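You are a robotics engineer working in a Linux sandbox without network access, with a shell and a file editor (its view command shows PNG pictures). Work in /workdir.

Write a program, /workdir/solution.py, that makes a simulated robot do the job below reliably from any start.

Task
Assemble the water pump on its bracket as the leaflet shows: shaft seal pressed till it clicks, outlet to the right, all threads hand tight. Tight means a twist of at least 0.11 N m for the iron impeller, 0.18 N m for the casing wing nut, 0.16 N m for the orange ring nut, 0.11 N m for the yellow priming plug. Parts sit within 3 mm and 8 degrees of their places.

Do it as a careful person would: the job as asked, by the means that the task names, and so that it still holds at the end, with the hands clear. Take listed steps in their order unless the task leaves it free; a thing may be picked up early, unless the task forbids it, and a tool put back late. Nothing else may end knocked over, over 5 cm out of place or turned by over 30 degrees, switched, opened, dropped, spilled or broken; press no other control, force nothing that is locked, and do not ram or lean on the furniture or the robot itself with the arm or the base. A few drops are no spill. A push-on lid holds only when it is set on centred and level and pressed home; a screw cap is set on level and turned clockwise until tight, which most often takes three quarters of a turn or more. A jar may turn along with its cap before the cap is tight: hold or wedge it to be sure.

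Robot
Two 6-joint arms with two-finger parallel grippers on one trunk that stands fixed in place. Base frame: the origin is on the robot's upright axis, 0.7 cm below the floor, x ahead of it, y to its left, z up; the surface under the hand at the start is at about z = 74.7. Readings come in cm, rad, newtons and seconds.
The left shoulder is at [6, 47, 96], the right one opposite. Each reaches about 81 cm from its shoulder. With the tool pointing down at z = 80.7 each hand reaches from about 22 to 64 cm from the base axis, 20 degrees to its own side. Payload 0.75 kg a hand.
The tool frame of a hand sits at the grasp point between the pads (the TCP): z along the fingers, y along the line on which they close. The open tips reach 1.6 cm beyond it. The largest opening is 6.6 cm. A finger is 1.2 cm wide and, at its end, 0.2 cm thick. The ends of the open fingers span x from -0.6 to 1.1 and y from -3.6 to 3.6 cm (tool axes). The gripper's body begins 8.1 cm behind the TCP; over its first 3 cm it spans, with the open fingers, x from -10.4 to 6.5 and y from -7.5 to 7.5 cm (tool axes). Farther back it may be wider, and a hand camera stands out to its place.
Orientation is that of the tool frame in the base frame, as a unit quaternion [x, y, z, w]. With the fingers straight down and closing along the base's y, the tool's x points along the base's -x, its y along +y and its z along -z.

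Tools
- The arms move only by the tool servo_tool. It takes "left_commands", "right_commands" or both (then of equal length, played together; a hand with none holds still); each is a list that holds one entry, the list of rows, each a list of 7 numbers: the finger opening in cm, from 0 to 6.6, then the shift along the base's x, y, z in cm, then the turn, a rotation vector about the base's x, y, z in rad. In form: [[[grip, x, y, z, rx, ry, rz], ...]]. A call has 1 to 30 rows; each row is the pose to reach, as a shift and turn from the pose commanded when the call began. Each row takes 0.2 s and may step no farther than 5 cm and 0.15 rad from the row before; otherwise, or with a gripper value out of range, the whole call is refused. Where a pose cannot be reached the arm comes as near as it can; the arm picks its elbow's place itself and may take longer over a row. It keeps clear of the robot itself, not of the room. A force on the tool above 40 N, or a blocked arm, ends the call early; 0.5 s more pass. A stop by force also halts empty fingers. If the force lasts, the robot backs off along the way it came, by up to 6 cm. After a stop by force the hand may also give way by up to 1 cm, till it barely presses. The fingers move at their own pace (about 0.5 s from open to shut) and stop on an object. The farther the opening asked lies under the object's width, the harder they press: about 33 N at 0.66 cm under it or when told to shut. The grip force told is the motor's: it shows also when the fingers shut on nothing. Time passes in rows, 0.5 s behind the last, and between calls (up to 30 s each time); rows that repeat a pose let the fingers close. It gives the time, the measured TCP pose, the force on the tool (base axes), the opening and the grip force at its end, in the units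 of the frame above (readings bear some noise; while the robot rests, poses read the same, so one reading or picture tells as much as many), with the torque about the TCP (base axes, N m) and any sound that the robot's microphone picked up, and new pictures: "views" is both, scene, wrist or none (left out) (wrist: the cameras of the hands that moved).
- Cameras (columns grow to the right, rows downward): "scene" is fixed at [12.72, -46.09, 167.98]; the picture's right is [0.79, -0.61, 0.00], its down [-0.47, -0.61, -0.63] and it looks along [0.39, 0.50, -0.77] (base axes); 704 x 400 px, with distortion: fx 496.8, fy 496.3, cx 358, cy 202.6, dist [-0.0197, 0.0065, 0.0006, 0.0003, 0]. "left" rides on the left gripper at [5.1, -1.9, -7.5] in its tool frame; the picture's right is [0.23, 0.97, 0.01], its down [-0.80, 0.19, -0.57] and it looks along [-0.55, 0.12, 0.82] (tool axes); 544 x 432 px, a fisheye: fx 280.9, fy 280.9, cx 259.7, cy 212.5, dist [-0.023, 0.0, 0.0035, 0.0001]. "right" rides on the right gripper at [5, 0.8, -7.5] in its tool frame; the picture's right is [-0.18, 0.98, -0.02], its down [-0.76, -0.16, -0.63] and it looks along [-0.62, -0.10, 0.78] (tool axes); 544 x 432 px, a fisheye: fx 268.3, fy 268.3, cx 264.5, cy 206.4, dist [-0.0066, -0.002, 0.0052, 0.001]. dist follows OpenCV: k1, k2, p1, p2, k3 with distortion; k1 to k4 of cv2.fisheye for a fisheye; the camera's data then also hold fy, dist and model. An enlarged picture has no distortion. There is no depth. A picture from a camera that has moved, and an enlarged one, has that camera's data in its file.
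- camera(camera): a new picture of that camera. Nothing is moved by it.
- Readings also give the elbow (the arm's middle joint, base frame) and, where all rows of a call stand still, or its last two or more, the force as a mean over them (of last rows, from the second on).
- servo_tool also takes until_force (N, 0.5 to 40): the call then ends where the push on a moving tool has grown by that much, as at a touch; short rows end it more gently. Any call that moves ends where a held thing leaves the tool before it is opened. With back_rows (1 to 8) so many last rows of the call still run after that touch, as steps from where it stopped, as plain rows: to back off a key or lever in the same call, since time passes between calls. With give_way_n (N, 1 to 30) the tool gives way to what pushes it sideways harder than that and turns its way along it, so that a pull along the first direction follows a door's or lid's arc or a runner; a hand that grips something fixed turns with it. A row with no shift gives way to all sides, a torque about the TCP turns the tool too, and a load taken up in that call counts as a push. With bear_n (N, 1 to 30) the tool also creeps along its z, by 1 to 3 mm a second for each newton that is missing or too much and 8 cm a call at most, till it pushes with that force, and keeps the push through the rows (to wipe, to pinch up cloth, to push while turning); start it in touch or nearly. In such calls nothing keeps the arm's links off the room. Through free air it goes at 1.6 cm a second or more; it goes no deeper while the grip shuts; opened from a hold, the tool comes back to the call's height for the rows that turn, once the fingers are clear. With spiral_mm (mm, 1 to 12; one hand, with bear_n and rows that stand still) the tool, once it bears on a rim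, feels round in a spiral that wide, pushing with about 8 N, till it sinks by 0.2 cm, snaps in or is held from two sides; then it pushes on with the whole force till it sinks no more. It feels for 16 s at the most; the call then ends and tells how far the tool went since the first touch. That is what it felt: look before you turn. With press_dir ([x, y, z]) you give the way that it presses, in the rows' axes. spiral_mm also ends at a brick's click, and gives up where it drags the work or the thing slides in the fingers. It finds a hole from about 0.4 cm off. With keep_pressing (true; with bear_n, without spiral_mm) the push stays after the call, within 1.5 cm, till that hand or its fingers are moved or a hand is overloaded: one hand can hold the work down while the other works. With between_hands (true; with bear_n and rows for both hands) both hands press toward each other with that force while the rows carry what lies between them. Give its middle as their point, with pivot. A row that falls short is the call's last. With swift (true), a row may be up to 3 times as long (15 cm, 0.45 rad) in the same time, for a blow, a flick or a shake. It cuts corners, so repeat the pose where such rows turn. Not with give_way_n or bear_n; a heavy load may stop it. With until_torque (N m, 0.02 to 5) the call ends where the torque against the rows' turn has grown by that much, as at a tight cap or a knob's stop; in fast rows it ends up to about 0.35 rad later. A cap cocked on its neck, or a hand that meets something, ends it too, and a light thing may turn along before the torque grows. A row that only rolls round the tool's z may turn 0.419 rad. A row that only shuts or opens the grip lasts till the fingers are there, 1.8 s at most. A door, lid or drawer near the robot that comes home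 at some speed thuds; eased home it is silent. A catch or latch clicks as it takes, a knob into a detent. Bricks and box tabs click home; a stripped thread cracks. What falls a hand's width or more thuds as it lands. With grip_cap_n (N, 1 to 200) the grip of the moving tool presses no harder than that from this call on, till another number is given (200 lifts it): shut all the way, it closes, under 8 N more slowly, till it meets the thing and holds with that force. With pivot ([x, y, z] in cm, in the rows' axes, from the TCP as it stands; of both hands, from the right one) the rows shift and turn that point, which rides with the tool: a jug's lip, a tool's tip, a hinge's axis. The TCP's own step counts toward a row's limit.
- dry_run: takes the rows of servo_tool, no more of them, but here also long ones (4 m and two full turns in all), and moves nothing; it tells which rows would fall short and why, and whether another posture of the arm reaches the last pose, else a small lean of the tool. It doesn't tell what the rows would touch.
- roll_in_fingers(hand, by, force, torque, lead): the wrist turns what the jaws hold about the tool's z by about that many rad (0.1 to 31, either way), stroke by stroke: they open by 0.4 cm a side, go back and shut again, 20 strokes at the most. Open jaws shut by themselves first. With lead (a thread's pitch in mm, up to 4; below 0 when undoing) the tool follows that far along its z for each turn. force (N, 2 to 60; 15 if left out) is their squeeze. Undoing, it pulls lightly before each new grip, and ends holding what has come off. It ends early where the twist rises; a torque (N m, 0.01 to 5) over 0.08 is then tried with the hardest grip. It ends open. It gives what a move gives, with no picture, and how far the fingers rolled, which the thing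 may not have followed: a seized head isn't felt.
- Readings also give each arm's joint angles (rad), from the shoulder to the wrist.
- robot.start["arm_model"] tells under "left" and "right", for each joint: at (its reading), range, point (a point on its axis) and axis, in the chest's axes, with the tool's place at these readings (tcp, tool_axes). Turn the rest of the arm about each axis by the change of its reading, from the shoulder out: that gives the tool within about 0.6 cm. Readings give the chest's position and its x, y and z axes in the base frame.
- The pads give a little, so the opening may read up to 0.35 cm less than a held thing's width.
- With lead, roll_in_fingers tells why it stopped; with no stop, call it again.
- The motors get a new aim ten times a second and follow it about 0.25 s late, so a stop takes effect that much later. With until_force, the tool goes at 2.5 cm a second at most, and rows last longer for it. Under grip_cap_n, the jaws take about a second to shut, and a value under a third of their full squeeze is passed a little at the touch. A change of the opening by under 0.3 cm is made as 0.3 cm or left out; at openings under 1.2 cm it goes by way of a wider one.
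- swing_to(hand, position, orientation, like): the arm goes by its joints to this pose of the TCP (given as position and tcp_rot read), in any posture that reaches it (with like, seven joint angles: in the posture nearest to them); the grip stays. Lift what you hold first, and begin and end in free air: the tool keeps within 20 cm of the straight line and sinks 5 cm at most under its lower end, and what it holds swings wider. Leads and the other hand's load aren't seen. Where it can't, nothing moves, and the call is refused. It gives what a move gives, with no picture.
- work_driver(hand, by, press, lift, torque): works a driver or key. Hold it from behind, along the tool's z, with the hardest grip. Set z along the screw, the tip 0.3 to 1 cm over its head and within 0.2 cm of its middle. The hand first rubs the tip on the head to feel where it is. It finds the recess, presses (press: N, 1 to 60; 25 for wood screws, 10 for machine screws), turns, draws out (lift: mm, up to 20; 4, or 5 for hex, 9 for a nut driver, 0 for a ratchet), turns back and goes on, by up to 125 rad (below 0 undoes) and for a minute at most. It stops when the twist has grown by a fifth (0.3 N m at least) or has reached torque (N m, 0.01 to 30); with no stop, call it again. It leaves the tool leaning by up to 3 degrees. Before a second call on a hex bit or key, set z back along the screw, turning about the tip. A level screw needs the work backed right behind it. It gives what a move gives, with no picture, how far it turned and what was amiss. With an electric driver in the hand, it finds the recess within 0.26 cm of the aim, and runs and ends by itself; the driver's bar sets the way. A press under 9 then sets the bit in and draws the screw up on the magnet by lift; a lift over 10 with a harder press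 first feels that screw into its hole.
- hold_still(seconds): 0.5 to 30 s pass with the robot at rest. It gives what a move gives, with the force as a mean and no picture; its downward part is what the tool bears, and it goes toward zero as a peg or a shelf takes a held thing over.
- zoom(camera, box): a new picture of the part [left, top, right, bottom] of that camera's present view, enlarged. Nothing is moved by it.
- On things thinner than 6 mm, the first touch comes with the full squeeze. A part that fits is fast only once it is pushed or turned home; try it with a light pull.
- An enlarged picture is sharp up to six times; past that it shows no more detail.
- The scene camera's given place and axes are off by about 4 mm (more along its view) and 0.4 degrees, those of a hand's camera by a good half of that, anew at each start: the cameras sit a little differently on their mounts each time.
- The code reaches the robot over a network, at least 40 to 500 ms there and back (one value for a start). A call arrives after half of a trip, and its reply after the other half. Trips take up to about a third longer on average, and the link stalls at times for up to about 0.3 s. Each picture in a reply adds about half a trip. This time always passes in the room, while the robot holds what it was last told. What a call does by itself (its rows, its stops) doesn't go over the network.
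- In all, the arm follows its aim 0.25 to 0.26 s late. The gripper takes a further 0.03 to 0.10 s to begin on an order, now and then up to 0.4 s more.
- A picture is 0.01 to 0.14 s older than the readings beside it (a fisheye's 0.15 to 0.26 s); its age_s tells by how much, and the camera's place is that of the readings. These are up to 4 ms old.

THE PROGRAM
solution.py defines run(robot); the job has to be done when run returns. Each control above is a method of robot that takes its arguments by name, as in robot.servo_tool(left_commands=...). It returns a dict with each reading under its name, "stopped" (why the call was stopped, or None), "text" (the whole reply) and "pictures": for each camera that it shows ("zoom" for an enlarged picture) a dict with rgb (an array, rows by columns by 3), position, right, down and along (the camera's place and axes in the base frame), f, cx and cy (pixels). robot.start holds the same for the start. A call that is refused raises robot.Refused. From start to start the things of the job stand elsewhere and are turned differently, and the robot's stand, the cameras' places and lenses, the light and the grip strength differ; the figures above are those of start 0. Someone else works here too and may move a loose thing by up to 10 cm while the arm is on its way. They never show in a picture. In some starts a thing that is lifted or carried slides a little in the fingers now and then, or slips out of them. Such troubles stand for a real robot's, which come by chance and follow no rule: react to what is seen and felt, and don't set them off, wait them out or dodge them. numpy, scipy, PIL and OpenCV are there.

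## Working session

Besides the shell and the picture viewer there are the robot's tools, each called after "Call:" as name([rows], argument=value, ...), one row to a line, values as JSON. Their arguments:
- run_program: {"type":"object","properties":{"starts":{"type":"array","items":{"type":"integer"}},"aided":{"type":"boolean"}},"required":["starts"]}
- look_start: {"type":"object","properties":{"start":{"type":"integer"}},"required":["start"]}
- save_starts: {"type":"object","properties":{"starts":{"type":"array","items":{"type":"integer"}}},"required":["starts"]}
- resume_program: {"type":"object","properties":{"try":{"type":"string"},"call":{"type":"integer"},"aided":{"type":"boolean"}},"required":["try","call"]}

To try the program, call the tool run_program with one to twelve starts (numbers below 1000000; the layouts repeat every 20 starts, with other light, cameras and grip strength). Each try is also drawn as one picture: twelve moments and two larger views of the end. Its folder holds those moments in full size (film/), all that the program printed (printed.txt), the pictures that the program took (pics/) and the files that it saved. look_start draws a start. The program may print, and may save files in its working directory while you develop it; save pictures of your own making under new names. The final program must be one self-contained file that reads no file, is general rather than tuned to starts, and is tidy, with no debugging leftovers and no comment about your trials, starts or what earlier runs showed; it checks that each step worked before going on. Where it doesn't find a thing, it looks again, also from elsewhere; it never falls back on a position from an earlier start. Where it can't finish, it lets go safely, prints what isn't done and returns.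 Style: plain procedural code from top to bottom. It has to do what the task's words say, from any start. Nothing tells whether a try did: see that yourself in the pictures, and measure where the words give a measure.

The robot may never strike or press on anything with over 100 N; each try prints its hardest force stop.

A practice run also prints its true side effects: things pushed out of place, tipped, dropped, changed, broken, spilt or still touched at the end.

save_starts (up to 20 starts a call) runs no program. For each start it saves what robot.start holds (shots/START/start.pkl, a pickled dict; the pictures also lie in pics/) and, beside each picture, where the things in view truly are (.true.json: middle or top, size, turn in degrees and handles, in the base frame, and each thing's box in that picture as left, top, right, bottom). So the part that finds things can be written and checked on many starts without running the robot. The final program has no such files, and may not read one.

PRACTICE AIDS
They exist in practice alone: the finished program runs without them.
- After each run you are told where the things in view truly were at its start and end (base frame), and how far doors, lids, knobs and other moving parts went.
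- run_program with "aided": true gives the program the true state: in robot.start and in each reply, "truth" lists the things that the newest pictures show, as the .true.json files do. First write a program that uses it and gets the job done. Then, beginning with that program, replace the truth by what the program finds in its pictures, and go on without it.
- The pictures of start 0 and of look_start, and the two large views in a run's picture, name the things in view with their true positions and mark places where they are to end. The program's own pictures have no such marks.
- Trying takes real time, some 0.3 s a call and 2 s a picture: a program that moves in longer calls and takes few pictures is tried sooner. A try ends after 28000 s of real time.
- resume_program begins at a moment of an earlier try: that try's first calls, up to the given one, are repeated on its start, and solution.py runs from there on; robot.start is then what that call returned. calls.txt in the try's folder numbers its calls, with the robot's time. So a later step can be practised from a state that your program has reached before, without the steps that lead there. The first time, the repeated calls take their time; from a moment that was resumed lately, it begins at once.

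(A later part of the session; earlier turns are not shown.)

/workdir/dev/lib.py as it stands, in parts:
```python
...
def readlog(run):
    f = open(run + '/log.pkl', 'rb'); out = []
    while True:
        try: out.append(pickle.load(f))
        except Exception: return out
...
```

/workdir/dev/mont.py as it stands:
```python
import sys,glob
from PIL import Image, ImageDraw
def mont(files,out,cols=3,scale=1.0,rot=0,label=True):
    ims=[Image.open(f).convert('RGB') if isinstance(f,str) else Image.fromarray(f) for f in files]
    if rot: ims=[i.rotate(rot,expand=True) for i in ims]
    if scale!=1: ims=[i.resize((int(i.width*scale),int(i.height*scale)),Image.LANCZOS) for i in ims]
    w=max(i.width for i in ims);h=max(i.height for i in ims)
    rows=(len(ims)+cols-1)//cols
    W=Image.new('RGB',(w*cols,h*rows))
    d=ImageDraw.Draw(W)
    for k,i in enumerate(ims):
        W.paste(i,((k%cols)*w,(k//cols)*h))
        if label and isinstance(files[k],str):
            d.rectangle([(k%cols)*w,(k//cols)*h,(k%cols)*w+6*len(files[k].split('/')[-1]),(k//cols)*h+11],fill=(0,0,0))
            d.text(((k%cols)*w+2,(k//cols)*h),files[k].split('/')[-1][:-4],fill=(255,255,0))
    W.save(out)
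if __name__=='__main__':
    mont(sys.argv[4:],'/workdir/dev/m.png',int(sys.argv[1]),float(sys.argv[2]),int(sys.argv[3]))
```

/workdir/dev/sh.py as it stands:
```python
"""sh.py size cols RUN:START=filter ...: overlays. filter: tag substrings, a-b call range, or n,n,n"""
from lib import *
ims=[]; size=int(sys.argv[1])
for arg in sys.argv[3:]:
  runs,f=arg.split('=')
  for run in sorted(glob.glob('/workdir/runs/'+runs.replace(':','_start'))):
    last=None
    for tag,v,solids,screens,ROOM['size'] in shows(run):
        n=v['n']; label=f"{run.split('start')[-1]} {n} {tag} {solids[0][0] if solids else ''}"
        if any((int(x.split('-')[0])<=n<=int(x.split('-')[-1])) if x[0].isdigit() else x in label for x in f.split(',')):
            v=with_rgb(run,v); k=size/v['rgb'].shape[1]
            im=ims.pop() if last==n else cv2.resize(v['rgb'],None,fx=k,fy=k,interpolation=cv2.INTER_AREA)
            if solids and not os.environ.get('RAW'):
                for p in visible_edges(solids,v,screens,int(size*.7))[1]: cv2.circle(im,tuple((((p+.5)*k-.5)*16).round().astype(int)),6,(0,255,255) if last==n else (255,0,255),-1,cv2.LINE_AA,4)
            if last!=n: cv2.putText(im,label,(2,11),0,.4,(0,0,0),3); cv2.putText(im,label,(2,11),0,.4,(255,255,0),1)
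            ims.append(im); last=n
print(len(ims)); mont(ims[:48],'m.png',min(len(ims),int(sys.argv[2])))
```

```bash
cd /workdir/dev && ./lg '020:1' '.' 1763-2359 140 | grep -v 'twist\|aligned' | cut -c1-135; ./lg '020:5' '.' 1732-1937 140 | grep -v 'aligned'| cut -c1-135
```

```text
== 020_start1
1763 sight wing nut 3 [2.91 5.83 -24.63 -.62 .27 .26] -.12
1763 SEATED wing nut 3 [1.8 1.8 0 .6 .8 .7] ([45.1, 5.8, 82.4], 94.0, 0)
1763 STATE washer mount
1763 plan washer .00 ('right', True, ([29., 29.]), (2.2)) 1.28 
1766 sight washer [.04 .07 0 .41 -.14 -3.15] .04
1772 sight washer [.12 .05 0 .01 .23 1.9 ] .06
1776 at grip .14 [-.72 .86 .63] 8.10
1777 gap .00 2.18 19.90
1777 SETBACK the fingers have missed the washer
1782 inspect washer [44.27 -13.04 1.24] tilt .07 .09
1782 STATE washer mount
1782 plan washer .00 ('right', True, ([29., 29.]), (2.2)) 1.28 
1784 sight washer [-.02 0 0 .55 -.37 -1.58] .04
1792 sight washer [.2 -.08 0 .6 -.48 -.03] .07
1803 at grip .17 [.64 -.36 .32] 8.70
1804 gap .00 2.18 19.90
1804 SETBACK the fingers have missed the washer
1809 inspect washer [44.44 -12.77 1.26] tilt .07 .09
1809 STATE washer mount
1809 plan washer .00 ('right', True, ([29., 29.]), (2.2)) 1.28 
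1811 sight washer [0 .04 0 .76 -.27 -2.61] .04
1816 sight washer [.12 -.13 0 .04 -.18 .45] .05
1824 at grip .17 [-.17 -1.11 .35] 12.80
1825 gap 1.94 2.18 26.60
1827 watch [-.6 -.4 .3 -3.2 -.5 1.7] .09 -.03
1829 watch [0 .1 0 .2 0 -.3] .03 sway [-.5 -.2 -.3] off [-.8 .8 .3 -2. .1 10.1]
1836 watch [.1 .1 0 0 0 -.1] .03 sway [-.3 -.1 -.6] off [.7 -.9 -.1 -.1 -.8 4.9]
1856 down [.1 -.9 -1.8] [9.1, 10.6, 8.3]
1857 watch [-.2 3.7 .1 .3 0 -.1] -.03 sway [-.5 -.2 -.5] off [-.2 -.3 .1 0 .9 1.6]
1862 watch [-.1 -.4 .1 -.2 0 .2] .04 sway [-.7 -.6 -.5] off [1.7 -1.5 -.2 .6 0 5.1]
1877 down [-2. -1.5 -1.9] [-9.8, -10.0, 9.3]
1878 watch [0 .1 0 .1 0 -.2] .00 sway [-.3 -.3 -.5] off [2.4 -1.6 -.5 1.6 1.1 2. ]
1884 watch [0 -.1 0 -.1 0 .3] .03 sway [-1. -.1 -.3] off [.9 -.9 .1 .6 .7 5.4]
1899 down [-.5 -.7 -1.3] [-.2, -1.5, 8.6]
1900 watch [0 2.3 -.1 .2 0 -.1] -.05 sway [-.5 -.8 -.2] off [.5 -.9 -.2 0 1.4 1.2]
1902 watch [0 0 0 -.1 0 .1] .02 sway [.2 0 -.7] off [-.1 0 0 -.4 -1.9 4.5]
1923 down [-.4 -.6 -1.9] [-7.1, -8.4, 11.4]
1924 watch [0 .1 0 .1 0 -.1] -.00 sway [-.4 -.5 -.8] off [2. -2.1 -.3 1.2 1.2 2.1]
1930 watch [0 -.1 0 -.1 0 0 ] .03 sway [-.8 -.6 -.4] off [.8 -1.1 0 .4 -.2 4.9]
1940 down [-.7 -.6 -1.9] [-6.4, -9.1, 10.8]
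1941 watch [0 .1 0 .1 0 -.1] .02 sway [.3 .2 -.4] off [1.9 -1.6 -.5 -.3 -.2 2. ]
1944 SEATED washer [-.2 0 0 -.3 -.1 2.2] ([49.8, 2.0, 81.8], -151.0, 0)
1944 STATE plug mount
1944 plan plug .00 ('right', True, ([50., 40]), (.5)) 4.78 
1946 sight plug [-2.44 2.35 0 1.49 -2.86 .19] .24
1953 sight plug [-.59 .63 -.13 -.08 .23 1.19] .21
1965 at grip -.10 [.27 .64 1.47] 3.70
1966 gap .36 .50 26.60
1968 watch [2.9 14.8 3. 1.4 -2.9 5.5] .04 -.03
1970 watch [3.7 -12. -.1 -5.2 -1.5 -3.9] .13 sway [.1 -1.6 .2] off [-12.8 4.4 1.1 -5.2 -9.1 25.1]
1970 washer [1.7 1.77 .18] -.12
1976 watch [1.7 -.5 1. 1.6 -.3 -3.6] .17 sway [0 -1.8 -.2] off [-.1 1.6 0 1.3 0 17.9]
1976 washer [4. 0 0] -.7345822
1976 SETBACK the washer has shifted
1990 inspect plug [32.05 3.74 -.23] tilt .56 .17
1994 inspect washer [49.69 2.37 8.15] tilt .15 .01
1994 STATE washer mount
1994 plan washer .00 ('left', True, ([23., 23.]), (2.2)) .84 
1996 sight washer [-.3 .06 0 .93 -.68 -.62] .01
2000 sight washer [.09 .07 0 -.44 .55 -.3 ] .01
2004 at grip -.17 [1.6 -1.42 3.73] 2.30
2005 gap 2.16 2.18 27.10
2006 !! (left hand): the held thing left the tool
2007 watch [-10.6 18.2 4.3 -4.6 4.4 3.9] -.29 -.07
2007 SETBACK the washer is not seen in the fingers
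2012 inspect washer [49.2 2.48 8.68] tilt 4.95 -.54
2012 STATE washer find_again
2134 inspect washer [45.38 -2.54 .27] tilt .10 .06
2134 STATE washer mount
2134 plan washer .00 ('right', True, ([29., 29.]), (2.2)) 1.27 
2136 sight washer [.24 .13 0 .63 -.18 -2.16] .11
2141 sight washer [.06 -.13 0 .29 -.26 .73] .08
2147 at grip .14 [-.52 -.21 .62] 8.60
2148 gap 1.94 2.18 26.60
2150 watch [.1 -.7 0 -2.4 -.1 1.7] .07 -.02
2152 watch [0 0 0 .1 0 -.1] .02 sway [-.1 -.3 .3] off [-.3 .6 0 -1.4 -1.8 11.2]
2155 watch [0 .2 0 .1 0 -.3] .03 sway [.3 0 -.4] off [-.8 .4 .1 -1.8 -1.2 3.6]
2168 down [-1.6 -1.5 -1.5] [5.4, 5.6, 9.8]
2169 watch [.2 -.3 -.1 0 0 0 ] -.01 sway [0 -.1 -.1] off [.5 -.6 0 1.9 1.6 1.2]
2177 watch [0 .6 0 .1 0 -.1] .02 sway [0 -.1 -.6] off [.3 -.4 0 -.6 -.6 2.5]
2202 down [-.6 -.5 -2. ] [8.8, 9.6, 7.0]
2203 watch [-.1 1.5 0 0 0 0 ] -.01 sway [.4 .4 -.6] off [.9 -1.1 -.4 .2 .1 1.9]
2206 SEATED washer [-.2 0 0 1. .7 2. ] ([49.9, 2.0, 81.8], 125.0, 0)
2206 STATE plug mount
2206 plan plug .00 ('right', True, ([34., 34.]), (.5)) 1.85 
2208 sight plug [.27 -.11 -.72 -1.58 -1.11 -.82] .18
2212 sight plug [-.3 .36 .13 .27 0 2.59] .13
2224 at grip .04 [.39 .33 .12] 4.70
2225 gap .36 .50 26.90
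2227 watch [.7 -.1 1.6 -.1 .5 0 ] .16 -.05
2229 watch [-.1 -1. -1.6 1.2 -.2 2.2] .18 sway [-1. -.2 -.6] off [.5 -1. 1.3 0 -1.7 24.1]
2229 washer [1.71 .55 1.76] -.02
2231 watch [1.3 .3 2.6 .2 .1 -.4] .18 sway [-.4 -.5 -.6] off [0 .6 -2.8 -.3 -1.6 14.1]
2231 washer [1.62 .8 1.46] -.08
2246 down [.7 -.2 -5.1] [-4.1, -4.3, 12.3]
2247 watch [.3 .1 -.4 .2 -.2 -.3] .16 sway [-.5 -.2 -.7] off [-.4 -.2 .3 .3 0 5.3]
2247 strokes [130 110] least [65. 45.]
2250 TORQUE .02 0 height .43 tilt 1 yaw 7 ([49.6, 1.8, 82.8], -173.0, 0)
2262 TORQUE .05 0 height .44 tilt 2 yaw -90 ([49.6, 1.8, 82.8], 91.0, 0)
2268 TORQUE .02 0 height .33 tilt 1 yaw -178 ([49.6, 1.8, 82.7], 2.0, 0)
2275 TORQUE -.00 0 height .36 tilt 3 yaw 94 ([49.6, 1.8, 82.7], -84.0, 0)
2282 TORQUE .01 0 height .32 tilt 1 yaw -5 ([49.6, 1.8, 82.7], 177.0, 0)
2287 TORQUE .00 0 height .29 tilt 3 yaw -86 ([49.6, 1.8, 82.6], 96.0, 0)
2296 TORQUE .02 0 height .20 tilt 1 yaw 179 ([49.6, 1.8, 82.6], .0, 0)
2307 TORQUE .02 0 height .22 tilt 3 yaw 92 ([49.7, 1.8, 82.6], -86.0, 0)
2314 TORQUE .04 0 height .12 tilt 1 yaw 4 ([49.7, 1.8, 82.5], -175.0, 0)
2320 TORQUE .01 0 height .07 tilt 1 yaw -102 ([49.7, 1.8, 82.5], 93.0, 0)
2326 TORQUE .02 0 height .04 tilt 1 yaw -180 ([49.7, 1.8, 82.4], 1.0, 0)
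2332 TORQUE .01 0 height -.05 tilt 1 yaw 77 ([49.7, 1.8, 82.4], -84.0, 0)
2338 TORQUE .02 0 height -.01 tilt 1 yaw 4 ([49.7, 1.8, 82.4], -176.0, 0)
2348 TORQUE .01 0 height .05 tilt 1 yaw -90 ([49.7, 1.8, 82.3], 92.0, 0)
2355 !! (right hand): the torque grew by the amount asked
2357 TORQUE -.04 2 height -.02 tilt 1 yaw -124 ([49.7, 1.8, 82.3], 56.0, 0)
2359 SEATED plug [.5 .1 0 .7 .4 -.5] ([49.7, 1.8, 82.3], 56.0, 0)
2359 STATE valve mount
2359 plan valve .00 ('right', True, ([46., 46.]), (1.6)) 3.14 
== 020_start5
1732 SEATED wing nut 3 [.1 0 0 -.1 .6 1.6] ([44.3, -11.6, 81.6], -10.0, 0)
1732 STATE washer mount
1732 plan washer .00 ('right', True, ([., 0]), (2.1)) .02 
1734 sight washer [-.02 -.15 0 .56 -.19 -1.36] .03
1738 sight washer [0 -.19 0 -.01 .01 .06] .03
1743 at grip .16 [-.2 .34 .39] 7.80
1744 gap 1.89 2.12 32.40
1746 watch [.5 .5 0 .2 2.1 -.6] -.04 -.08
1748 watch [-.1 -.6 0 -.1 0 .1] -.02 sway [-.8 -.1 -.3] off [-.3 .6 .2 -4.3 -1.5 12.7]
1754 watch [0 -.2 0 0 0 -.1] -.01 sway [-.4 .1 -.2] off [0 .2 0 -.1 .1 4.8]
1757 down [-.7 -.8 -1.6] [9.6, 7.0, 10.0]
1758 watch [-.1 .1 0 0 0 0 ] -.03 sway [-.2 .7 -.2] off [.2 -.4 0 .5 .2 1.5]
1761 SEATED washer [.1 -.1 0 .4 .2 2. ] ([49.5, -14.3, 80.9], -61.0, 0)
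1761 STATE plug mount
1761 plan plug .00 ('right', True, ([44., 46.]), (.5)) 3.13 
1763 sight plug [1.01 1.25 -.14 -1.7 .54 .7 ] .22
1768 sight plug [-.49 -1.11 -.05 .95 0 2.03] .19
1776 at grip .01 [-.29 .27 .4 ] 3.80
1777 gap .35 .48 32.60
1779 watch [1. 15.3 .5 -.6 -1.5 6.9] -.02 .00
1781 watch [1. 2.1 1.2 2.1 -.1 -2.7] -.04 sway [.1 -.9 -.3] off [.3 2.1 -1. .3 -.9 28. ]
1781 washer [1.21 .83 .01] -.18
1786 watch [.7 .9 .6 .3 -.4 .2] -.01 sway [.5 -.6 .1] off [.2 .6 -.3 -.2 -.1 13.5]
1786 washer [.8 -.8 0 ] -.8860477
1786 SETBACK the washer has shifted
1802 inspect plug [33.55 9.12 -.17] tilt .13 .18
1805 inspect washer [49.18 -14.13 7.8 ] tilt .14 -.00
1805 STATE plug mount
1805 plan plug .00 ('right', True, ([23., 23.]), (.5)) .79 
1807 sight plug [-.03 -.42 2.12 -.47 -.05 .08] .20
1816 sight plug [-.27 .15 -.12 .08 -.41 .55] .17
1823 at grip .11 [-.31 -.72 -.64] 7.70
1824 gap .35 .48 33.10
1826 watch [.8 1.1 1.1 -1.9 -1. 1.4] .20 -.04
1828 watch [.1 -.2 -.1 -.1 -.1 .1] .21 sway [.7 .7 .3] off [-.2 -.3 -.1 -1.5 -.2 24.5]
1828 washer [-.64 .04 .74] -.04
1835 watch [-.1 .4 .3 .1 0 0 ] .19 sway [-.1 .4 -.4] off [0 .6 .1 -.2 .1 13.3]
1835 washer [.67 .59 .67] -.08
1860 down [0 .7 -2.7] [-4.5, -4.1, 8.5]
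1861 watch [.4 -.7 .1 -1.1 -.1 .4] .19 sway [-.3 .3 -.3] off [0 -.4 -.5 1.5 .1 2.8]
1861 strokes [-5. 180] least [-5. 180]
1863 twist right 92 lean 24 err [-.5 .1 .6 .3 -1.9 1.8] Fz 3.00 Mz .16 gap .35 .35
1865 TORQUE .08 0 height .27 tilt 0 yaw -67 ([49.4, -14.4, 81.8], 114.0, 0)
1870 twist right 92 lean 0 err [.1 -.2 .9 -.4 .1 3.4] Fz 4.40 Mz .11 gap .35 .35
1872 TORQUE .10 0 height .16 tilt 0 yaw -163 ([49.4, -14.4, 81.8], 19.0, 0)
1877 twist right 92 lean 0 err [-.1 .1 .7 -1. -.8 1.6] Fz 8.50 Mz .06 gap .35 .35
1879 TORQUE .04 0 height .20 tilt 1 yaw 100 ([49.4, -14.4, 81.7], -78.0, 0)
1882 twist right 92 lean 0 err [-.1 .2 0 -.2 .3 2.4] Fz -.30 Mz .01 gap .35 .35
1884 TORQUE .04 0 height .09 tilt 0 yaw 4 ([49.4, -14.4, 81.7], -174.0, 0)
1888 twist right 92 lean 0 err [-.2 -.1 .5 -1.1 -.9 2.7] Fz 7.70 Mz .00 gap .35 .35
1890 TORQUE .06 0 height .14 tilt 1 yaw -92 ([49.4, -14.4, 81.6], 90.0, 0)
1894 twist right 92 lean 0 err [-.1 -.3 .5 .7 .2 3.2] Fz .80 Mz .07 gap .35 .35
1896 TORQUE .02 0 height .01 tilt 0 yaw 172 ([49.4, -14.4, 81.6], -6.0, 0)
1902 twist right 92 lean 0 err [0 .1 .7 -1.1 -.5 1.8] Fz 8.20 Mz .04 gap .35 .35
1904 TORQUE .03 0 height .04 tilt 0 yaw 77 ([49.4, -14.4, 81.6], -101.0, 0)
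1912 twist right 92 lean 0 err [.1 -.2 .5 1. -.4 1.8] Fz -1.50 Mz .00 gap .35 .35
1914 TORQUE .06 0 height -.08 tilt 1 yaw -19 ([49.4, -14.4, 81.5], 163.0, 0)
1921 twist right 92 lean 0 err [-.2 0 .5 -.9 -.1 1.8] Fz 8.30 Mz .06 gap .35 .35
1923 TORQUE .07 0 height -.04 tilt 0 yaw -114 ([49.4, -14.4, 81.5], 68.0, 0)
1926 twist right 92 lean 0 err [-.1 0 .1 -.3 .2 2.3] Fz -.10 Mz .06 gap .35 .35
1928 TORQUE .02 0 height -.16 tilt 0 yaw 150 ([49.4, -14.4, 81.5], -28.0, 0)
1933 !! (right hand): the torque grew by the amount asked
1933 twist right 92 lean 0 err [-.4 .1 32.8 -2.8 .8 3. ] Fz 4.10 Mz .35 gap .35 .59
1935 TORQUE .31 2 height -.05 tilt 0 yaw 98 ([49.4, -14.4, 81.4], -79.0, 0)
1937 SEATED plug [-.5 -.6 0 -.2 .3 -1.2] ([49.4, -14.4, 81.4], -79.0, 0)
1937 STATE valve mount
1937 plan valve .00 ('right', True, ([11., 11.]), (1.5)) .14 
```

```bash
cd /workdir/dev && for s in 0 1 2 4 5; do ./lg "020:$s" 'twist|TORQUE|SEATED (imp|wing|plug|ring)|torque|REGRIP|strokes' 0-9999 130 | awk '/strokes|==/{print; next} {b[NR]=$0} /SEATED/{for(i=NR-7;i<NR;i++) if (b[i]) print b[i]; print "--" $3 $4 $5}'; done
```

```text
== 020_start0
350 strokes [135. 105.] least [125. 95.]
509 twist left 92 lean 23 err [-.1 .7 1.1 .5 -.7 2.4] Fz 2.20 Mz .29 gap 1.74 1.74
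511 TORQUE .01 0 height .04 tilt 1 yaw -66 ([48.5, 2.0, 80.5], -152.0, 0)
516 twist left 92 lean 23 err [-.5 .4 1.5 .2 -.6 .9] Fz 3.00 Mz .36 gap 1.74 1.74
518 TORQUE -.00 0 height .04 tilt 1 yaw -157 ([48.5, 2.0, 80.5], -152.0, 0)
524 !! (left hand): the torque grew by the amount asked
524 twist left 92 lean 23 err [-.4 .2 89.4 -.8 -.8 1.7] Fz .40 Mz -.07 gap 1.74 1.77
526 TORQUE -.02 2 height .03 tilt 1 yaw -158 ([48.5, 2.0, 80.5], -152.0, 0)
--impeller[.50
== 020_start1
410 strokes [180 40] least [175. 30]
474 twist left 92 lean 6 err [-.2 .2 .5 -.1 .2 3.5] Fz -8.00 Mz .01 gap 1.80 1.80
476 TORQUE .00 0 height .09 tilt 0 yaw 42 ([50.4, 8.1, 79.8], -70.0, 0)
481 twist left 92 lean 6 err [-.1 .1 1.2 0 .3 2.3] Fz -7.10 Mz .12 gap 1.80 1.80
483 TORQUE .13 0 height .04 tilt 0 yaw -49 ([50.4, 8.1, 79.7], -161.0, 0)
489 !! (left hand): the torque grew by the amount asked
489 twist left 92 lean 6 err [.4 -.1 89.2 .3 3.6 4.6] Fz -3.80 Mz -.18 gap 1.80 1.80
491 TORQUE -.15 2 height .02 tilt 0 yaw -51 ([50.4, 8.1, 79.7], -164.0, 0)
--impeller[1.3-.3
1222 strokes [180 -5.] least [180 -5.]
1333 twist left 92 lean 0 err [0 -.1 .8 .2 .3 2.3] Fz -.90 Mz .08 gap 1.08 1.08
1335 TORQUE .04 0 height .02 tilt 0 yaw -38 ([51.0, 13.9, 82.4], 142.0, 0)
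1339 twist left 92 lean 0 err [-.2 .5 .5 -.1 -1.4 2.4] Fz -4.60 Mz .01 gap 1.13 1.10
1341 TORQUE .09 0 height -.06 tilt 3 yaw -87 ([51.0, 13.9, 82.4], 82.0, 0)
1346 !! (left hand): the torque grew by the amount asked
1346 twist left 92 lean 0 err [.3 .5 10 -1.3 1. 1.8] Fz 2.10 Mz .05 gap 1.20 1.15
1348 TORQUE -.00 2 height .05 tilt 0 yaw -150 ([51.0, 13.9, 82.4], 30.0, 0)
--wingnut1
1401 strokes [110 45.] least [40 15.]
1543 TORQUE .12 0 height .22 tilt 1 yaw 79 ([55.0, 4.8, 82.7], -102.0, 0)
1547 twist left 70 lean 23 err [-.5 0 .3 1. -.1 3.7] Fz 8.30 Mz .10 gap 2.76 2.76
1549 TORQUE .02 0 height .21 tilt 1 yaw 9 ([55.0, 4.8, 82.6], -172.0, 0)
1554 twist left 80 lean 23 err [.1 0 .6 .6 .5 1.7] Fz 6.70 Mz .09 gap 1.15 1.10
1556 TORQUE .03 0 height .17 tilt 5 yaw -70 ([55.0, 4.8, 82.6], 116.0, 0)
1562 twist left 92 lean 29 err [-.7 -.5 .2 .8 -2.4 3.5] Fz 5.00 Mz .16 gap 2.64 1.03
1564 TORQUE .01 2 height .17 tilt 4 yaw -95 ([55.0, 4.8, 82.6], 77.0, 0)
--wingnut2
1640 strokes [180 110] least [180 70]
1741 TORQUE .03 0 height .17 tilt 0 yaw 141 ([45.1, 5.8, 82.5], -38.0, 0)
1745 twist left 92 lean 0 err [-.2 .6 .6 .1 -.5 .6] Fz -4.50 Mz .10 gap 1.18 1.15
1747 TORQUE .07 0 height .09 tilt 0 yaw 51 ([45.1, 5.8, 82.5], -130.0, 0)
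1753 twist left 92 lean 0 err [-.2 .2 1.8 .4 0 2.4] Fz 1.60 Mz .27 gap 1.08 1.08
1755 TORQUE .22 0 height .11 tilt 0 yaw -36 ([45.1, 5.8, 82.4], 144.0, 0)
1759 twist left 92 lean 0 err [-.4 .1 2.6 .4 .1 1.1] Fz -6.60 Mz .38 gap 1.18 1.15
1761 TORQUE .41 2 height .04 tilt 6 yaw -79 ([45.1, 5.8, 82.4], 94.0, 0)
--wingnut3
2247 strokes [130 110] least [65. 45.]
2336 twist right 70 lean 29 err [.2 -.4 .5 1.1 -.2 3.4] Fz 6.10 Mz .15 gap .36 .36
2338 TORQUE .02 0 height -.01 tilt 1 yaw 4 ([49.7, 1.8, 82.4], -176.0, 0)
2346 twist right 92 lean 34 err [-.5 -.3 .6 -.1 -.4 -1.8] Fz 5.00 Mz .17 gap 2.11 2.11
2348 TORQUE .01 0 height .05 tilt 1 yaw -90 ([49.7, 1.8, 82.3], 92.0, 0)
2355 !! (right hand): the torque grew by the amount asked
2355 twist right 85 lean 29 err [-.6 -.9 52.9 1.3 -.7 2.9] Fz -1.60 Mz .05 gap .36 .38
2357 TORQUE -.04 2 height -.02 tilt 1 yaw -124 ([49.7, 1.8, 82.3], 56.0, 0)
--plug[.5.1
2524 strokes [170 70] least [160 60]
2557 twist left 92 lean 6 err [-.2 0 .6 -.3 -.2 -.9] Fz -4.50 Mz .03 gap 5.09 5.09
2559 TORQUE .02 0 height .16 tilt 1 yaw -67 ([50.3, 8.1, 84.2], 58.0, 0)
2565 twist left 92 lean 6 err [0 .1 .4 -.5 -.2 -1.7] Fz .10 Mz .03 gap 5.09 5.09
2567 TORQUE .09 0 height .09 tilt 1 yaw -159 ([50.3, 8.1, 84.1], -33.0, 0)
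2570 !! (left hand): the torque grew by the amount asked
2570 twist left 92 lean 6 err [-.5 -.3 57.6 1.5 1.8 3.5] Fz -1.40 Mz -.05 gap 5.09 5.09
2572 TORQUE .00 2 height .07 tilt 0 yaw 167 ([50.3, 8.1, 84.1], -67.0, 0)
--ringnut[-.7
== 020_start2
536 strokes [30 160] least [25. 150]
621 TORQUE .02 0 height .19 tilt 2 yaw 109 ([51.2, -8.4, 79.5], 65.0, 0)
626 twist right 92 lean 11 err [-.5 -.2 .2 0 .6 2.3] Fz 5.40 Mz .05 gap 1.82 1.82
628 TORQUE .00 0 height .08 tilt 0 yaw 18 ([51.2, -8.4, 79.5], -26.0, 0)
632 twist right 92 lean 11 err [-.3 .1 .5 .3 .8 2.8] Fz 5.20 Mz .04 gap 1.82 1.82
634 TORQUE .05 0 height .05 tilt 0 yaw -73 ([51.2, -8.4, 79.5], -116.0, 0)
638 twist right 92 lean 17 err [-.5 -.6 1.9 .9 1.1 2.7] Fz 3.40 Mz .34 gap 1.82 1.79
640 TORQUE .26 2 height .04 tilt 1 yaw -163 ([51.2, -8.4, 79.5], -167.0, 0)
--impeller[.50
== 020_start4
520 strokes [70 145.] least [60 135.]
609 TORQUE -.02 0 height .12 tilt 1 yaw 116 ([51.0, -5.2, 79.7], 169.0, 0)
614 twist right 92 lean 17 err [-.1 -.4 .2 .8 .2 3.2] Fz 4.70 Mz .02 gap 1.84 1.84
616 TORQUE -.02 0 height .07 tilt 1 yaw 25 ([51.0, -5.2, 79.7], 77.0, 0)
622 twist right 92 lean 17 err [-.7 -.3 1.5 .2 .2 1.8] Fz 2.00 Mz .28 gap 1.84 1.93
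624 TORQUE .16 1 height .07 tilt 1 yaw -65 ([51.0, -5.2, 79.6], 7.0, 0)
628 twist right 92 lean 17 err [-1. -.1 1.9 -.5 .3 1.4] Fz 2.00 Mz .26 gap 1.92 1.93
630 TORQUE .28 3 height .05 tilt 1 yaw -155 ([51.0, -5.2, 79.6], 7.0, 0)
--impeller[.5-.1
== 020_start5
397 strokes [65. 180] least [55. 180]
458 twist right 92 lean 0 err [.1 -.4 .6 .6 .2 1.5] Fz -.10 Mz -.02 gap 1.77 1.77
460 TORQUE .04 0 height .08 tilt 0 yaw -44 ([48.8, -8.3, 79.0], 138.0, 0)
465 twist right 92 lean 0 err [0 -.4 .6 1.3 -.1 3.2] Fz -4.50 Mz .04 gap 1.76 1.76
467 TORQUE .02 0 height .06 tilt 0 yaw -135 ([48.8, -8.3, 79.0], 45.0, 0)
474 !! (right hand): the torque grew by the amount asked
474 twist right 92 lean 0 err [.1 -.2 59.9 1.3 3.9 3.7] Fz 1.80 Mz -.03 gap 1.76 1.76
476 TORQUE -.04 2 height .04 tilt 0 yaw -166 ([48.8, -8.3, 78.9], 12.0, 0)
--impeller[.7.3
1066 strokes [115. 145.] least [80 115.]
1178 TORQUE .08 0 height .05 tilt 0 yaw 147 ([48.2, -2.7, 81.6], -33.0, 0)
1185 twist right 92 lean 11 err [.1 -.2 1.1 -.9 .9 2.3] Fz 5.80 Mz .16 gap 1.07 1.07
1187 TORQUE .10 0 height .01 tilt 0 yaw 56 ([48.2, -2.7, 81.6], -125.0, 0)
1192 twist right 92 lean 17 err [-.5 -.4 1.8 .9 .5 3.8] Fz 6.90 Mz .36 gap 1.03 1.01
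1194 TORQUE .28 1 height .00 tilt 1 yaw 12 ([48.2, -2.7, 81.5], -169.0, 0)
1201 twist right 92 lean 17 err [.4 -.5 .5 .3 .4 3.7] Fz 8.50 Mz .09 gap 2.67 .96
1203 TORQUE .03 3 height .03 tilt 1 yaw -154 ([48.2, -2.7, 81.5], -154.0, 0)
--wingnut1
1419 strokes [0 155.] least [-5. 130]
1532 TORQUE .08 0 height .10 tilt 0 yaw 127 ([53.9, -10.5, 81.6], 127.0, 0)
1537 twist right 92 lean 23 err [-.5 -.5 1.4 -.3 .4 3.2] Fz 5.00 Mz .13 gap 1.04 1.00
1539 TORQUE .12 0 height .10 tilt 3 yaw 56 ([53.9, -10.5, 81.6], 49.0, 0)
1544 twist right 92 lean 11 err [-.9 0 2.8 .8 .6 4.4] Fz 4.50 Mz .48 gap 1.01 .99
1546 TORQUE -.12 0 height .01 tilt 0 yaw 15 ([53.9, -10.5, 81.6], 14.0, 0)
1553 twist right 92 lean 11 err [.9 -1.1 3. 2.7 1.2 7.5] Fz 9.50 Mz .44 gap 2.67 .52
1555 TORQUE -.12 2 height .08 tilt 9 yaw -164 ([53.9, -10.5, 81.6], 24.0, 0)
--wingnut2
1620 strokes [65. 180] least [35. 180]
1713 TORQUE .04 0 height .07 tilt 9 yaw -150 ([44.3, -11.6, 81.6], -142.0, 0)
1717 twist right 92 lean 0 err [-.1 .1 .7 -.4 .3 3.9] Fz 9.10 Mz .10 gap .97 .97
1719 TORQUE .11 0 height .08 tilt 1 yaw 121 ([44.3, -11.6, 81.6], 121.0, 0)
1722 twist right 92 lean 0 err [0 -.2 1.3 .2 .4 3.2] Fz .10 Mz .09 gap 1.00 1.01
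1724 TORQUE .12 0 height .06 tilt 1 yaw 34 ([44.3, -11.6, 81.6], 33.0, 0)
1728 twist right 92 lean 0 err [-.4 -.5 3.2 1.5 0 2.4] Fz -5.60 Mz .41 gap 1.05 1.07
1730 TORQUE .51 2 height .08 tilt 1 yaw -10 ([44.3, -11.6, 81.6], -10.0, 0)
--wingnut3
1861 strokes [-5. 180] least [-5. 180]
1921 twist right 92 lean 0 err [-.2 0 .5 -.9 -.1 1.8] Fz 8.30 Mz .06 gap .35 .35
1923 TORQUE .07 0 height -.04 tilt 0 yaw -114 ([49.4, -14.4, 81.5], 68.0, 0)
1926 twist right 92 lean 0 err [-.1 0 .1 -.3 .2 2.3] Fz -.10 Mz .06 gap .35 .35
1928 TORQUE .02 0 height -.16 tilt 0 yaw 150 ([49.4, -14.4, 81.5], -28.0, 0)
1933 !! (right hand): the torque grew by the amount asked
1933 twist right 92 lean 0 err [-.4 .1 32.8 -2.8 .8 3. ] Fz 4.10 Mz .35 gap .35 .59
1935 TORQUE .31 2 height -.05 tilt 0 yaw 98 ([49.4, -14.4, 81.4], -79.0, 0)
--plug[-.5-.6
2091 strokes [75. 180] least [65. 180]
2119 twist right 92 lean 0 err [-.1 -.3 .6 .1 .4 3.2] Fz -8.60 Mz .05 gap 4.88 4.86
2121 TORQUE .06 0 height .16 tilt 0 yaw -10 ([48.8, -8.3, 83.3], 71.0, 0)
2125 twist right 92 lean 0 err [-.4 -.1 .7 .4 .4 1.5] Fz -5.70 Mz .08 gap 4.85 4.84
2127 TORQUE .13 0 height .10 tilt 1 yaw -101 ([48.8, -8.3, 83.2], -21.0, 0)
2130 !! (right hand): the torque grew by the amount asked
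2130 twist right 92 lean 0 err [-.2 -.3 26.6 1.1 1.7 3. ] Fz .10 Mz -.17 gap 4.85 4.84
2132 TORQUE -.14 2 height .05 tilt 1 yaw -166 ([48.8, -8.3, 83.2], -85.0, 0)
--ringnut[.7
```

```bash
cd /workdir/dev && cat > t_tq.py <<'E'
from lib import *
import re
for run in sorted(glob.glob('/workdir/runs/'+sys.argv[1]+'_start*')):
    L={e[0]:e for e in readlog(run) if isinstance(e,tuple)}
    rows=[]
    for line in open(run+'/out.txt'):
        m=re.match(r'\[(\d+) c\d+\] (\S+) (.*)',line)
        if not m: continue
        n,tag,rest=int(m[1]),m[2],m[3]
        if tag=='twist':
            h=rest.split()[0]; lean=int(rest.split()[3])
            def own(k):
                r=L[k][3]; R=Rotation.from_quat(r[h+'_tcp_rot']).as_matrix(); return -R[:,2]@r[h+'_moment']
            rows.append([h[0],lean,L[n][3][h+'_moment'][2],own(n),own(n+1),'!' if L[n][3]['stopped'] else '', L[n][3][h+'_finger_gap']])
        if tag=='TORQUE' and rows: rows[-1].append(float(rest.split()[0]))
        if tag=='SEATED' and rows:
            print(run[-10:],rest[:12], ''.join(r[0] for r in rows))
            for k,nm in ((1,'lean'),(2,'Mz'),(3,'roll'),(4,'after'),(7,'spring')):
                print('  %6s'%nm,' '.join('%3d'%round(r[k]*(1 if k==1 else 100))+r[5] for r in rows[-24:]))
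            rows=[]
E
python3 t_tq.py 020
```

```text
020_start0 impeller [ 0 llllllllllllllllllllllll
    lean  23  23  23  23  23  23  29  23  29  29  29  29  23  23  23  23  23  23  23  23  23  23  23  23!
      Mz  11  12   9   9   7   8  13  11   8   8  10   6   5   8  24  19  22  20  22  30  24  29  36  -7!
    roll -11  -3  -2  -8  -4  -3  -1   0 -11  -8  -5  -9 -12  -5   8   7   9   4   9  13  18  15  23   0!
   after  -4  -2  -1  -4  -4   0   0   4   5   9   2   9   4   5   5   1   1  -1   2   3   5   7   4   1!
  spring   0   4   1   1   4   3   0   4   1   3   1   1   1   4   0   2   1   1   0  -2  22   1   0  -2!
020_start1 impeller [ 1 lllllllllllll
    lean  10   6   6   6   6   6   6   6   6   6   6   6   6!
      Mz   7   4   7  10   1   0   1   2  -1   1   1  12 -18!
    roll   1   1   5   9   1  -3  -2  -2  -3  -1  -1  12 -13!
   after   2  -1   0   4   4  -3   0  -5   3   3  -1   2  -4!
  spring   4   0   3   2   6  -2   9   0   7   8   0  13 -15!
020_start1 wing nut 1 [ lllllllllllllllllll
    lean  11   0   0   0   0   0   0   0   0   0   0   0   0   0   0   0   0   0   0!
      Mz   3   4   5   2   4   5   4  -1   8   3   7   1   3   7   5   5   8   1   5!
    roll   5   3   5   3   5   3   5  -3   6   3   5   1   4   6   3   3   9   2   6!
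   after  -1   7   2   1   5   2   5   4   1   1   2  -3   1   4   2  -2   4   3   5!
  spring   4   4   2   4   2   3   0   8   3   1   3   6   3   7   3   0   4   9   0!
020_start1 wing nut 2 [ lllllllllllllllllllllll
    lean  29  23  23  23  29  23  23  29  23  23  29  23  23  23  23  23  23  23  23  23  23  23  29
      Mz   8   5   9   6  15   7  10  10   9   9  12  15  14  11   8   8   9   9   9  -6  10   9  16
    roll  -7  -2   2  -1   2  -3   0  -4   0   0  -2   6   4   4  -3  -2   0   1   2   4   7  -1  -1
   after   1   3  -3  -1  -1   0   1   6   6  -6   3   2   2   4   6   3   3   0   0  -2  -1  -1   5
  spring  -1   0   2   0   4   0   1   2   8   8   4   1   2   9   2   2   2   2  11  12   2   3   1
020_start1 wing nut 3 [ rlllllllllllllll
    lean  38   0   0   0   0   0   0   0   0   0   0   0   0   0   0   0
      Mz  19   5   5   8   2   4   3   5   6   4   8   1   7  10  27  38
    roll   3   6   7   9   3   3   2   5   5   5   6   1   7   9  26  39
   after  -4   6   0   1   1   3   3   5   3   2  -2   2   5   0   1   6
  spring   2   4   6  14   7   7   2  12   0  10   7   7   3   7  22  41
020_start1 plug [ 0.5   rrrrrrrrrrrrrrr
    lean  34  34  29  29  34  29  34  29  29  34  29  29  29  34  29!
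      Mz  16  19  13  14  16  18  19  16  16  18  17  15  15  17   5!
    roll   2  10   0   6   1   4   6   9   7   8   9   0   1   8   9!
   after   5   4   3   1   3   0   3   1   1   2   1   4   4  -1   6!
  spring   2   5   2   0   1   0   2   2   4   1   2   1   2   1  -4!
020_start1 ring nut [-0 llllllll
    lean  15   6   6   6   6   6   6   6!
      Mz   7   8  10   5   4   3   3  -5!
    roll -14   2   8   0   0   1   2  -1!
   after   2   1   3  -3  -2   1   0   0!
  spring  -3   3   3  -2   0   2   9   0!
020_start2 impeller [ 0 rrrrrrrrrrrrrrrr
    lean  27  11  11  11  11  11  17  11  11  11  11  11  11  11  11  17
      Mz  13  12  11  13  11  12   9  12   6   2   5   8   6   5   4  34
    roll   3   4   5   4   6   3   0   4  -1  -5  -3   5  -3  -4   0  27
   after   3   4   2   3   0  -1   4   4   2   2  -3  -2   2   7  -1   8
  spring  -2   3   7   9   9  13  -1   7   3  -2  11   2   2   0   5  26
020_start4 impeller [ 0 lrrrrrrrrrrrrrr
    lean  39  23  23  23  23  23  23  23  17  17  17  17  17  17  17
      Mz  16  13  12  11  10   0  -8  12   7   6   7   8   2  28  26
    roll -12  -1  -4  -2  -4   2  -5   4  -7  -5   6  -5  -8  19  25
   after   1  -3   5   2   2   3  -8  -4   0   5   5  -7  -2   9  -6
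  spring  -6   2   4   3  -1   0   2   4  -3  -1   9  -2  -2  16  28
020_start5 impeller [ 0 rrrrrrrrrrr
    lean  21   0   0   0   0   0   0   0   0   0   0!
      Mz  16   2   5   5   3   5   7   3  -2   4  -3!
    roll   5   2   5   5   3   5   7   3  -2   4  -3!
   after  -1   4   4   6   0   0   0  -3   2   1   5!
  spring   7   0  10   2   8   6   6   6   4   2  -4!
020_start5 wing nut 1 [ rrrrrrrrrrrrrrrrrrrr
    lean  20  17  17  11  17  17  23  17  17  17  17  15  17  25  17  25  17  11  17  17
      Mz  13  10  11   9  12  11  16   7   2  -2  12   8  11  10   6   2  14  16  36   9
    roll   2  -1   5   2  -1   4   5  -3   2   6   5  -4   2 -10   3  -9   5  10  28   2
   after  -2   3   2  -4   1  -3   1  -1   4   3  -5   3   8   8  -2  -7   5   1   5  -3
  spring   9   2   9   4   8   7   8   3   9   9  11   5   6   1   2   0   8  10  28   3
020_start5 wing nut 2 [ rrrrrrrrrrrrrrrrrrrr
    lean  29  11  23  14  17  11  17  11  15  23  15  23  15  17  15  23  15  23  11  11
      Mz   5   6  15  11  13  11  16  10  11   6   7   4   9   4   8   5   9  13  48  44
    roll  -6   9   0   3   3   5   7   4   9   0   4  -7   5  -2   2  -3   4   2  41  43
   after  -6   3   5   2   1   2   2   4  -4  -5   7   4  -5  -1   1   8   2   5   2  -5
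  spring  -2   9   2  -1  12  -1   4   5   9  11   8   0   8  10   8   0   8  12 -12 -12
020_start5 wing nut 3 [ rrrrrrrrrrrrrrrr
    lean   6   0   0   0   0   0   0   0   0   0   0   0   0   0   0   0
      Mz   8  10   0   6  10   1   6   2   0   9   3   2   2  10   9  41
    roll   7  10   0   6  10   1   6   2   0   9   3   2   2  10   9  41
   after   4   6   3  -1  -2   5   0   0   0   1   3   3   6  -1  -2   2
  spring   9   5   2   7   8   3   6   4   6   6   2   4   4  11  12  51
020_start5 plug [-0.5 - rrrrrrrrrrr
    lean  24   0   0   0   0   0   0   0   0   0   0!
      Mz  16  11   6   1   0   7   4   0   6   6  35!
    roll   6  11   6   1   0   7   4   0   6   6  35!
   after   5   7  -1  -2   3   6   3  -4  10   1   2!
  spring   8  10   4   4   6   2   3   6   7   2  31!
020_start5 ring nut [ 0 rrrrrrr
    lean  10   0   0   0   0   0   0!
      Mz  10   8   8   5   5   8 -17!
    roll   4   8   8   6   5   8 -17!
   after   1   2   3   0   1   9  -1!
  spring   8   7   0   0   6  13 -14!
```

```bash
cd /workdir/dev && ./lg '020:0' 'twist|TORQUE|gap|REGRIP' 304-528 130 | sed 's/(\[48.., 2.., //' | paste - - | cut -c1-190; python3 sh.py 300 5 020:0=353,430-526
```

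```text
== 020_start0	320 gap 1.83 1.88 33.60
351 twist left 80 lean 23 err [-.3 -.2 -.3 .5 .3 1.6] Fz .20 Mz .11 gap 1.83 1.83	353 TORQUE .00 0 height .58 tilt 1 yaw -133 81.1], -145.0, 0)
364 twist left 120 lean 23 err [-.4 0 .1 .4 .1 1.9] Fz 4.70 Mz .12 gap 1.74 1.74	366 TORQUE .04 0 height .55 tilt 1 yaw 107 81.1], 95.0, 0)
370 twist left 120 lean 23 err [-.6 -.2 .2 .1 -.8 3.1] Fz 4.60 Mz .09 gap 1.80 1.80	372 TORQUE .01 0 height .50 tilt 1 yaw -13 81.0], -27.0, 0)
377 twist left 120 lean 23 err [-.1 -.2 -.1 .2 -.4 .1] Fz 2.10 Mz .09 gap 1.83 1.83	379 TORQUE .01 0 height .45 tilt 0 yaw -133 81.0], -147.0, 0)
384 twist left 120 lean 23 err [-.5 -.2 .2 .3 -.3 3.4] Fz 6.20 Mz .07 gap 1.74 1.74	386 TORQUE .04 0 height .39 tilt 0 yaw 107 80.9], 94.0, 0)
390 twist left 120 lean 23 err [-.3 -.1 .6 .4 0 3.2] Fz 7.10 Mz .08 gap 1.80 1.77	392 TORQUE .03 0 height .37 tilt 1 yaw -12 80.9], -28.0, 0)
395 twist left 130 lean 29 err [-.4 -.3 .2 .2 -.8 2.8] Fz 6.40 Mz .13 gap 1.83 1.83	397 TORQUE -.00 0 height .30 tilt 1 yaw -142 80.8], -157.0, 0)
412 twist left 92 lean 23 err [-.1 -.2 .5 .4 0 1.6] Fz 8.30 Mz .11 gap 1.74 1.74	414 TORQUE .04 0 height .29 tilt 1 yaw 127 80.8], 114.0, 0)
418 twist left 92 lean 29 err [-.3 -.2 .5 .1 -.3 .8] Fz 1.90 Mz .08 gap 1.80 1.77	420 TORQUE .01 0 height .19 tilt 1 yaw 36 80.7], 31.0, 0)
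424 twist left 92 lean 29 err [-.2 -.2 .3 .3 .1 1.4] Fz 4.70 Mz .08 gap 1.77 1.77	426 TORQUE .03 0 height .19 tilt 1 yaw -55 80.7], -56.0, 0)
430 twist left 92 lean 29 err [-.3 -.1 0 .3 0 1.7] Fz 2.60 Mz .10 gap 1.77 1.74	432 TORQUE .01 0 height .17 tilt 1 yaw -147 80.7], -145.0, 0)
438 twist left 92 lean 29 err [-.1 -.1 -.1 .1 .4 0 ] Fz 1.10 Mz .06 gap 1.74 1.74	440 TORQUE .01 0 height .14 tilt 1 yaw 121 80.6], 123.0, 0)
445 twist left 92 lean 23 err [-.4 -.3 0 .3 -.7 1.9] Fz 3.30 Mz .05 gap 1.74 1.74	447 TORQUE .01 0 height .11 tilt 1 yaw 29 80.6], 31.0, 0)
454 twist left 92 lean 23 err [0 .2 .2 0 .5 .1] Fz 1.50 Mz .08 gap 1.74 1.74	456 TORQUE .04 0 height .07 tilt 1 yaw -62 80.6], -60.0, 0)
461 twist left 92 lean 23 err [-.4 .7 1.2 .6 -1.2 2.2] Fz 3.80 Mz .24 gap 1.74 1.74	463 TORQUE -.00 0 height .04 tilt 1 yaw -152 80.5], -149.0, 0)
467 twist left 92 lean 23 err [-.8 .6 .9 .6 -1.7 3.8] Fz 2.40 Mz .19 gap 1.74 1.74	469 TORQUE .02 0 height .04 tilt 1 yaw 117 80.5], -152.0, 0)
473 twist left 92 lean 23 err [-.7 .9 1.1 .6 -1.1 3.9] Fz 1.60 Mz .22 gap 1.74 1.74	475 TORQUE .01 0 height .03 tilt 1 yaw 26 80.5], -152.0, 0)
481 twist left 92 lean 23 err [-.4 .6 .8 .4 -1. 2.8] Fz 2.30 Mz .20 gap 1.74 1.74	483 TORQUE .01 0 height .04 tilt 1 yaw -65 80.5], -152.0, 0)
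488 twist left 92 lean 23 err [-.5 .4 1.1 .3 -1.3 2.6] Fz 2.00 Mz .22 gap 1.74 1.74	490 TORQUE -.00 0 height .04 tilt 1 yaw -155 80.5], -152.0, 0)
496 twist left 92 lean 23 err [-.5 .7 1.1 .4 0 1.2] Fz 1.90 Mz .30 gap 1.74 1.74	498 TORQUE -.02 0 height .04 tilt 1 yaw 114 80.5], -152.0, 0)
503 twist left 92 lean 23 err [0 .4 1.4 .2 1.5 -.6] Fz 2.10 Mz .24 gap 1.74 1.74	505 TORQUE .22 1 height .04 tilt 1 yaw 24 80.5], -152.0, 0)
509 twist left 92 lean 23 err [-.1 .7 1.1 .5 -.7 2.4] Fz 2.20 Mz .29 gap 1.74 1.74	511 TORQUE .01 0 height .04 tilt 1 yaw -66 80.5], -152.0, 0)
516 twist left 92 lean 23 err [-.5 .4 1.5 .2 -.6 .9] Fz 3.00 Mz .36 gap 1.74 1.74	518 TORQUE -.00 0 height .04 tilt 1 yaw -157 80.5], -152.0, 0)
524 twist left 92 lean 23 err [-.4 .2 89.4 -.8 -.8 1.7] Fz .40 Mz -.07 gap 1.74 1.77	526 TORQUE -.02 2 height .03 tilt 1 yaw -158 80.5], -152.0, 0)
15
```

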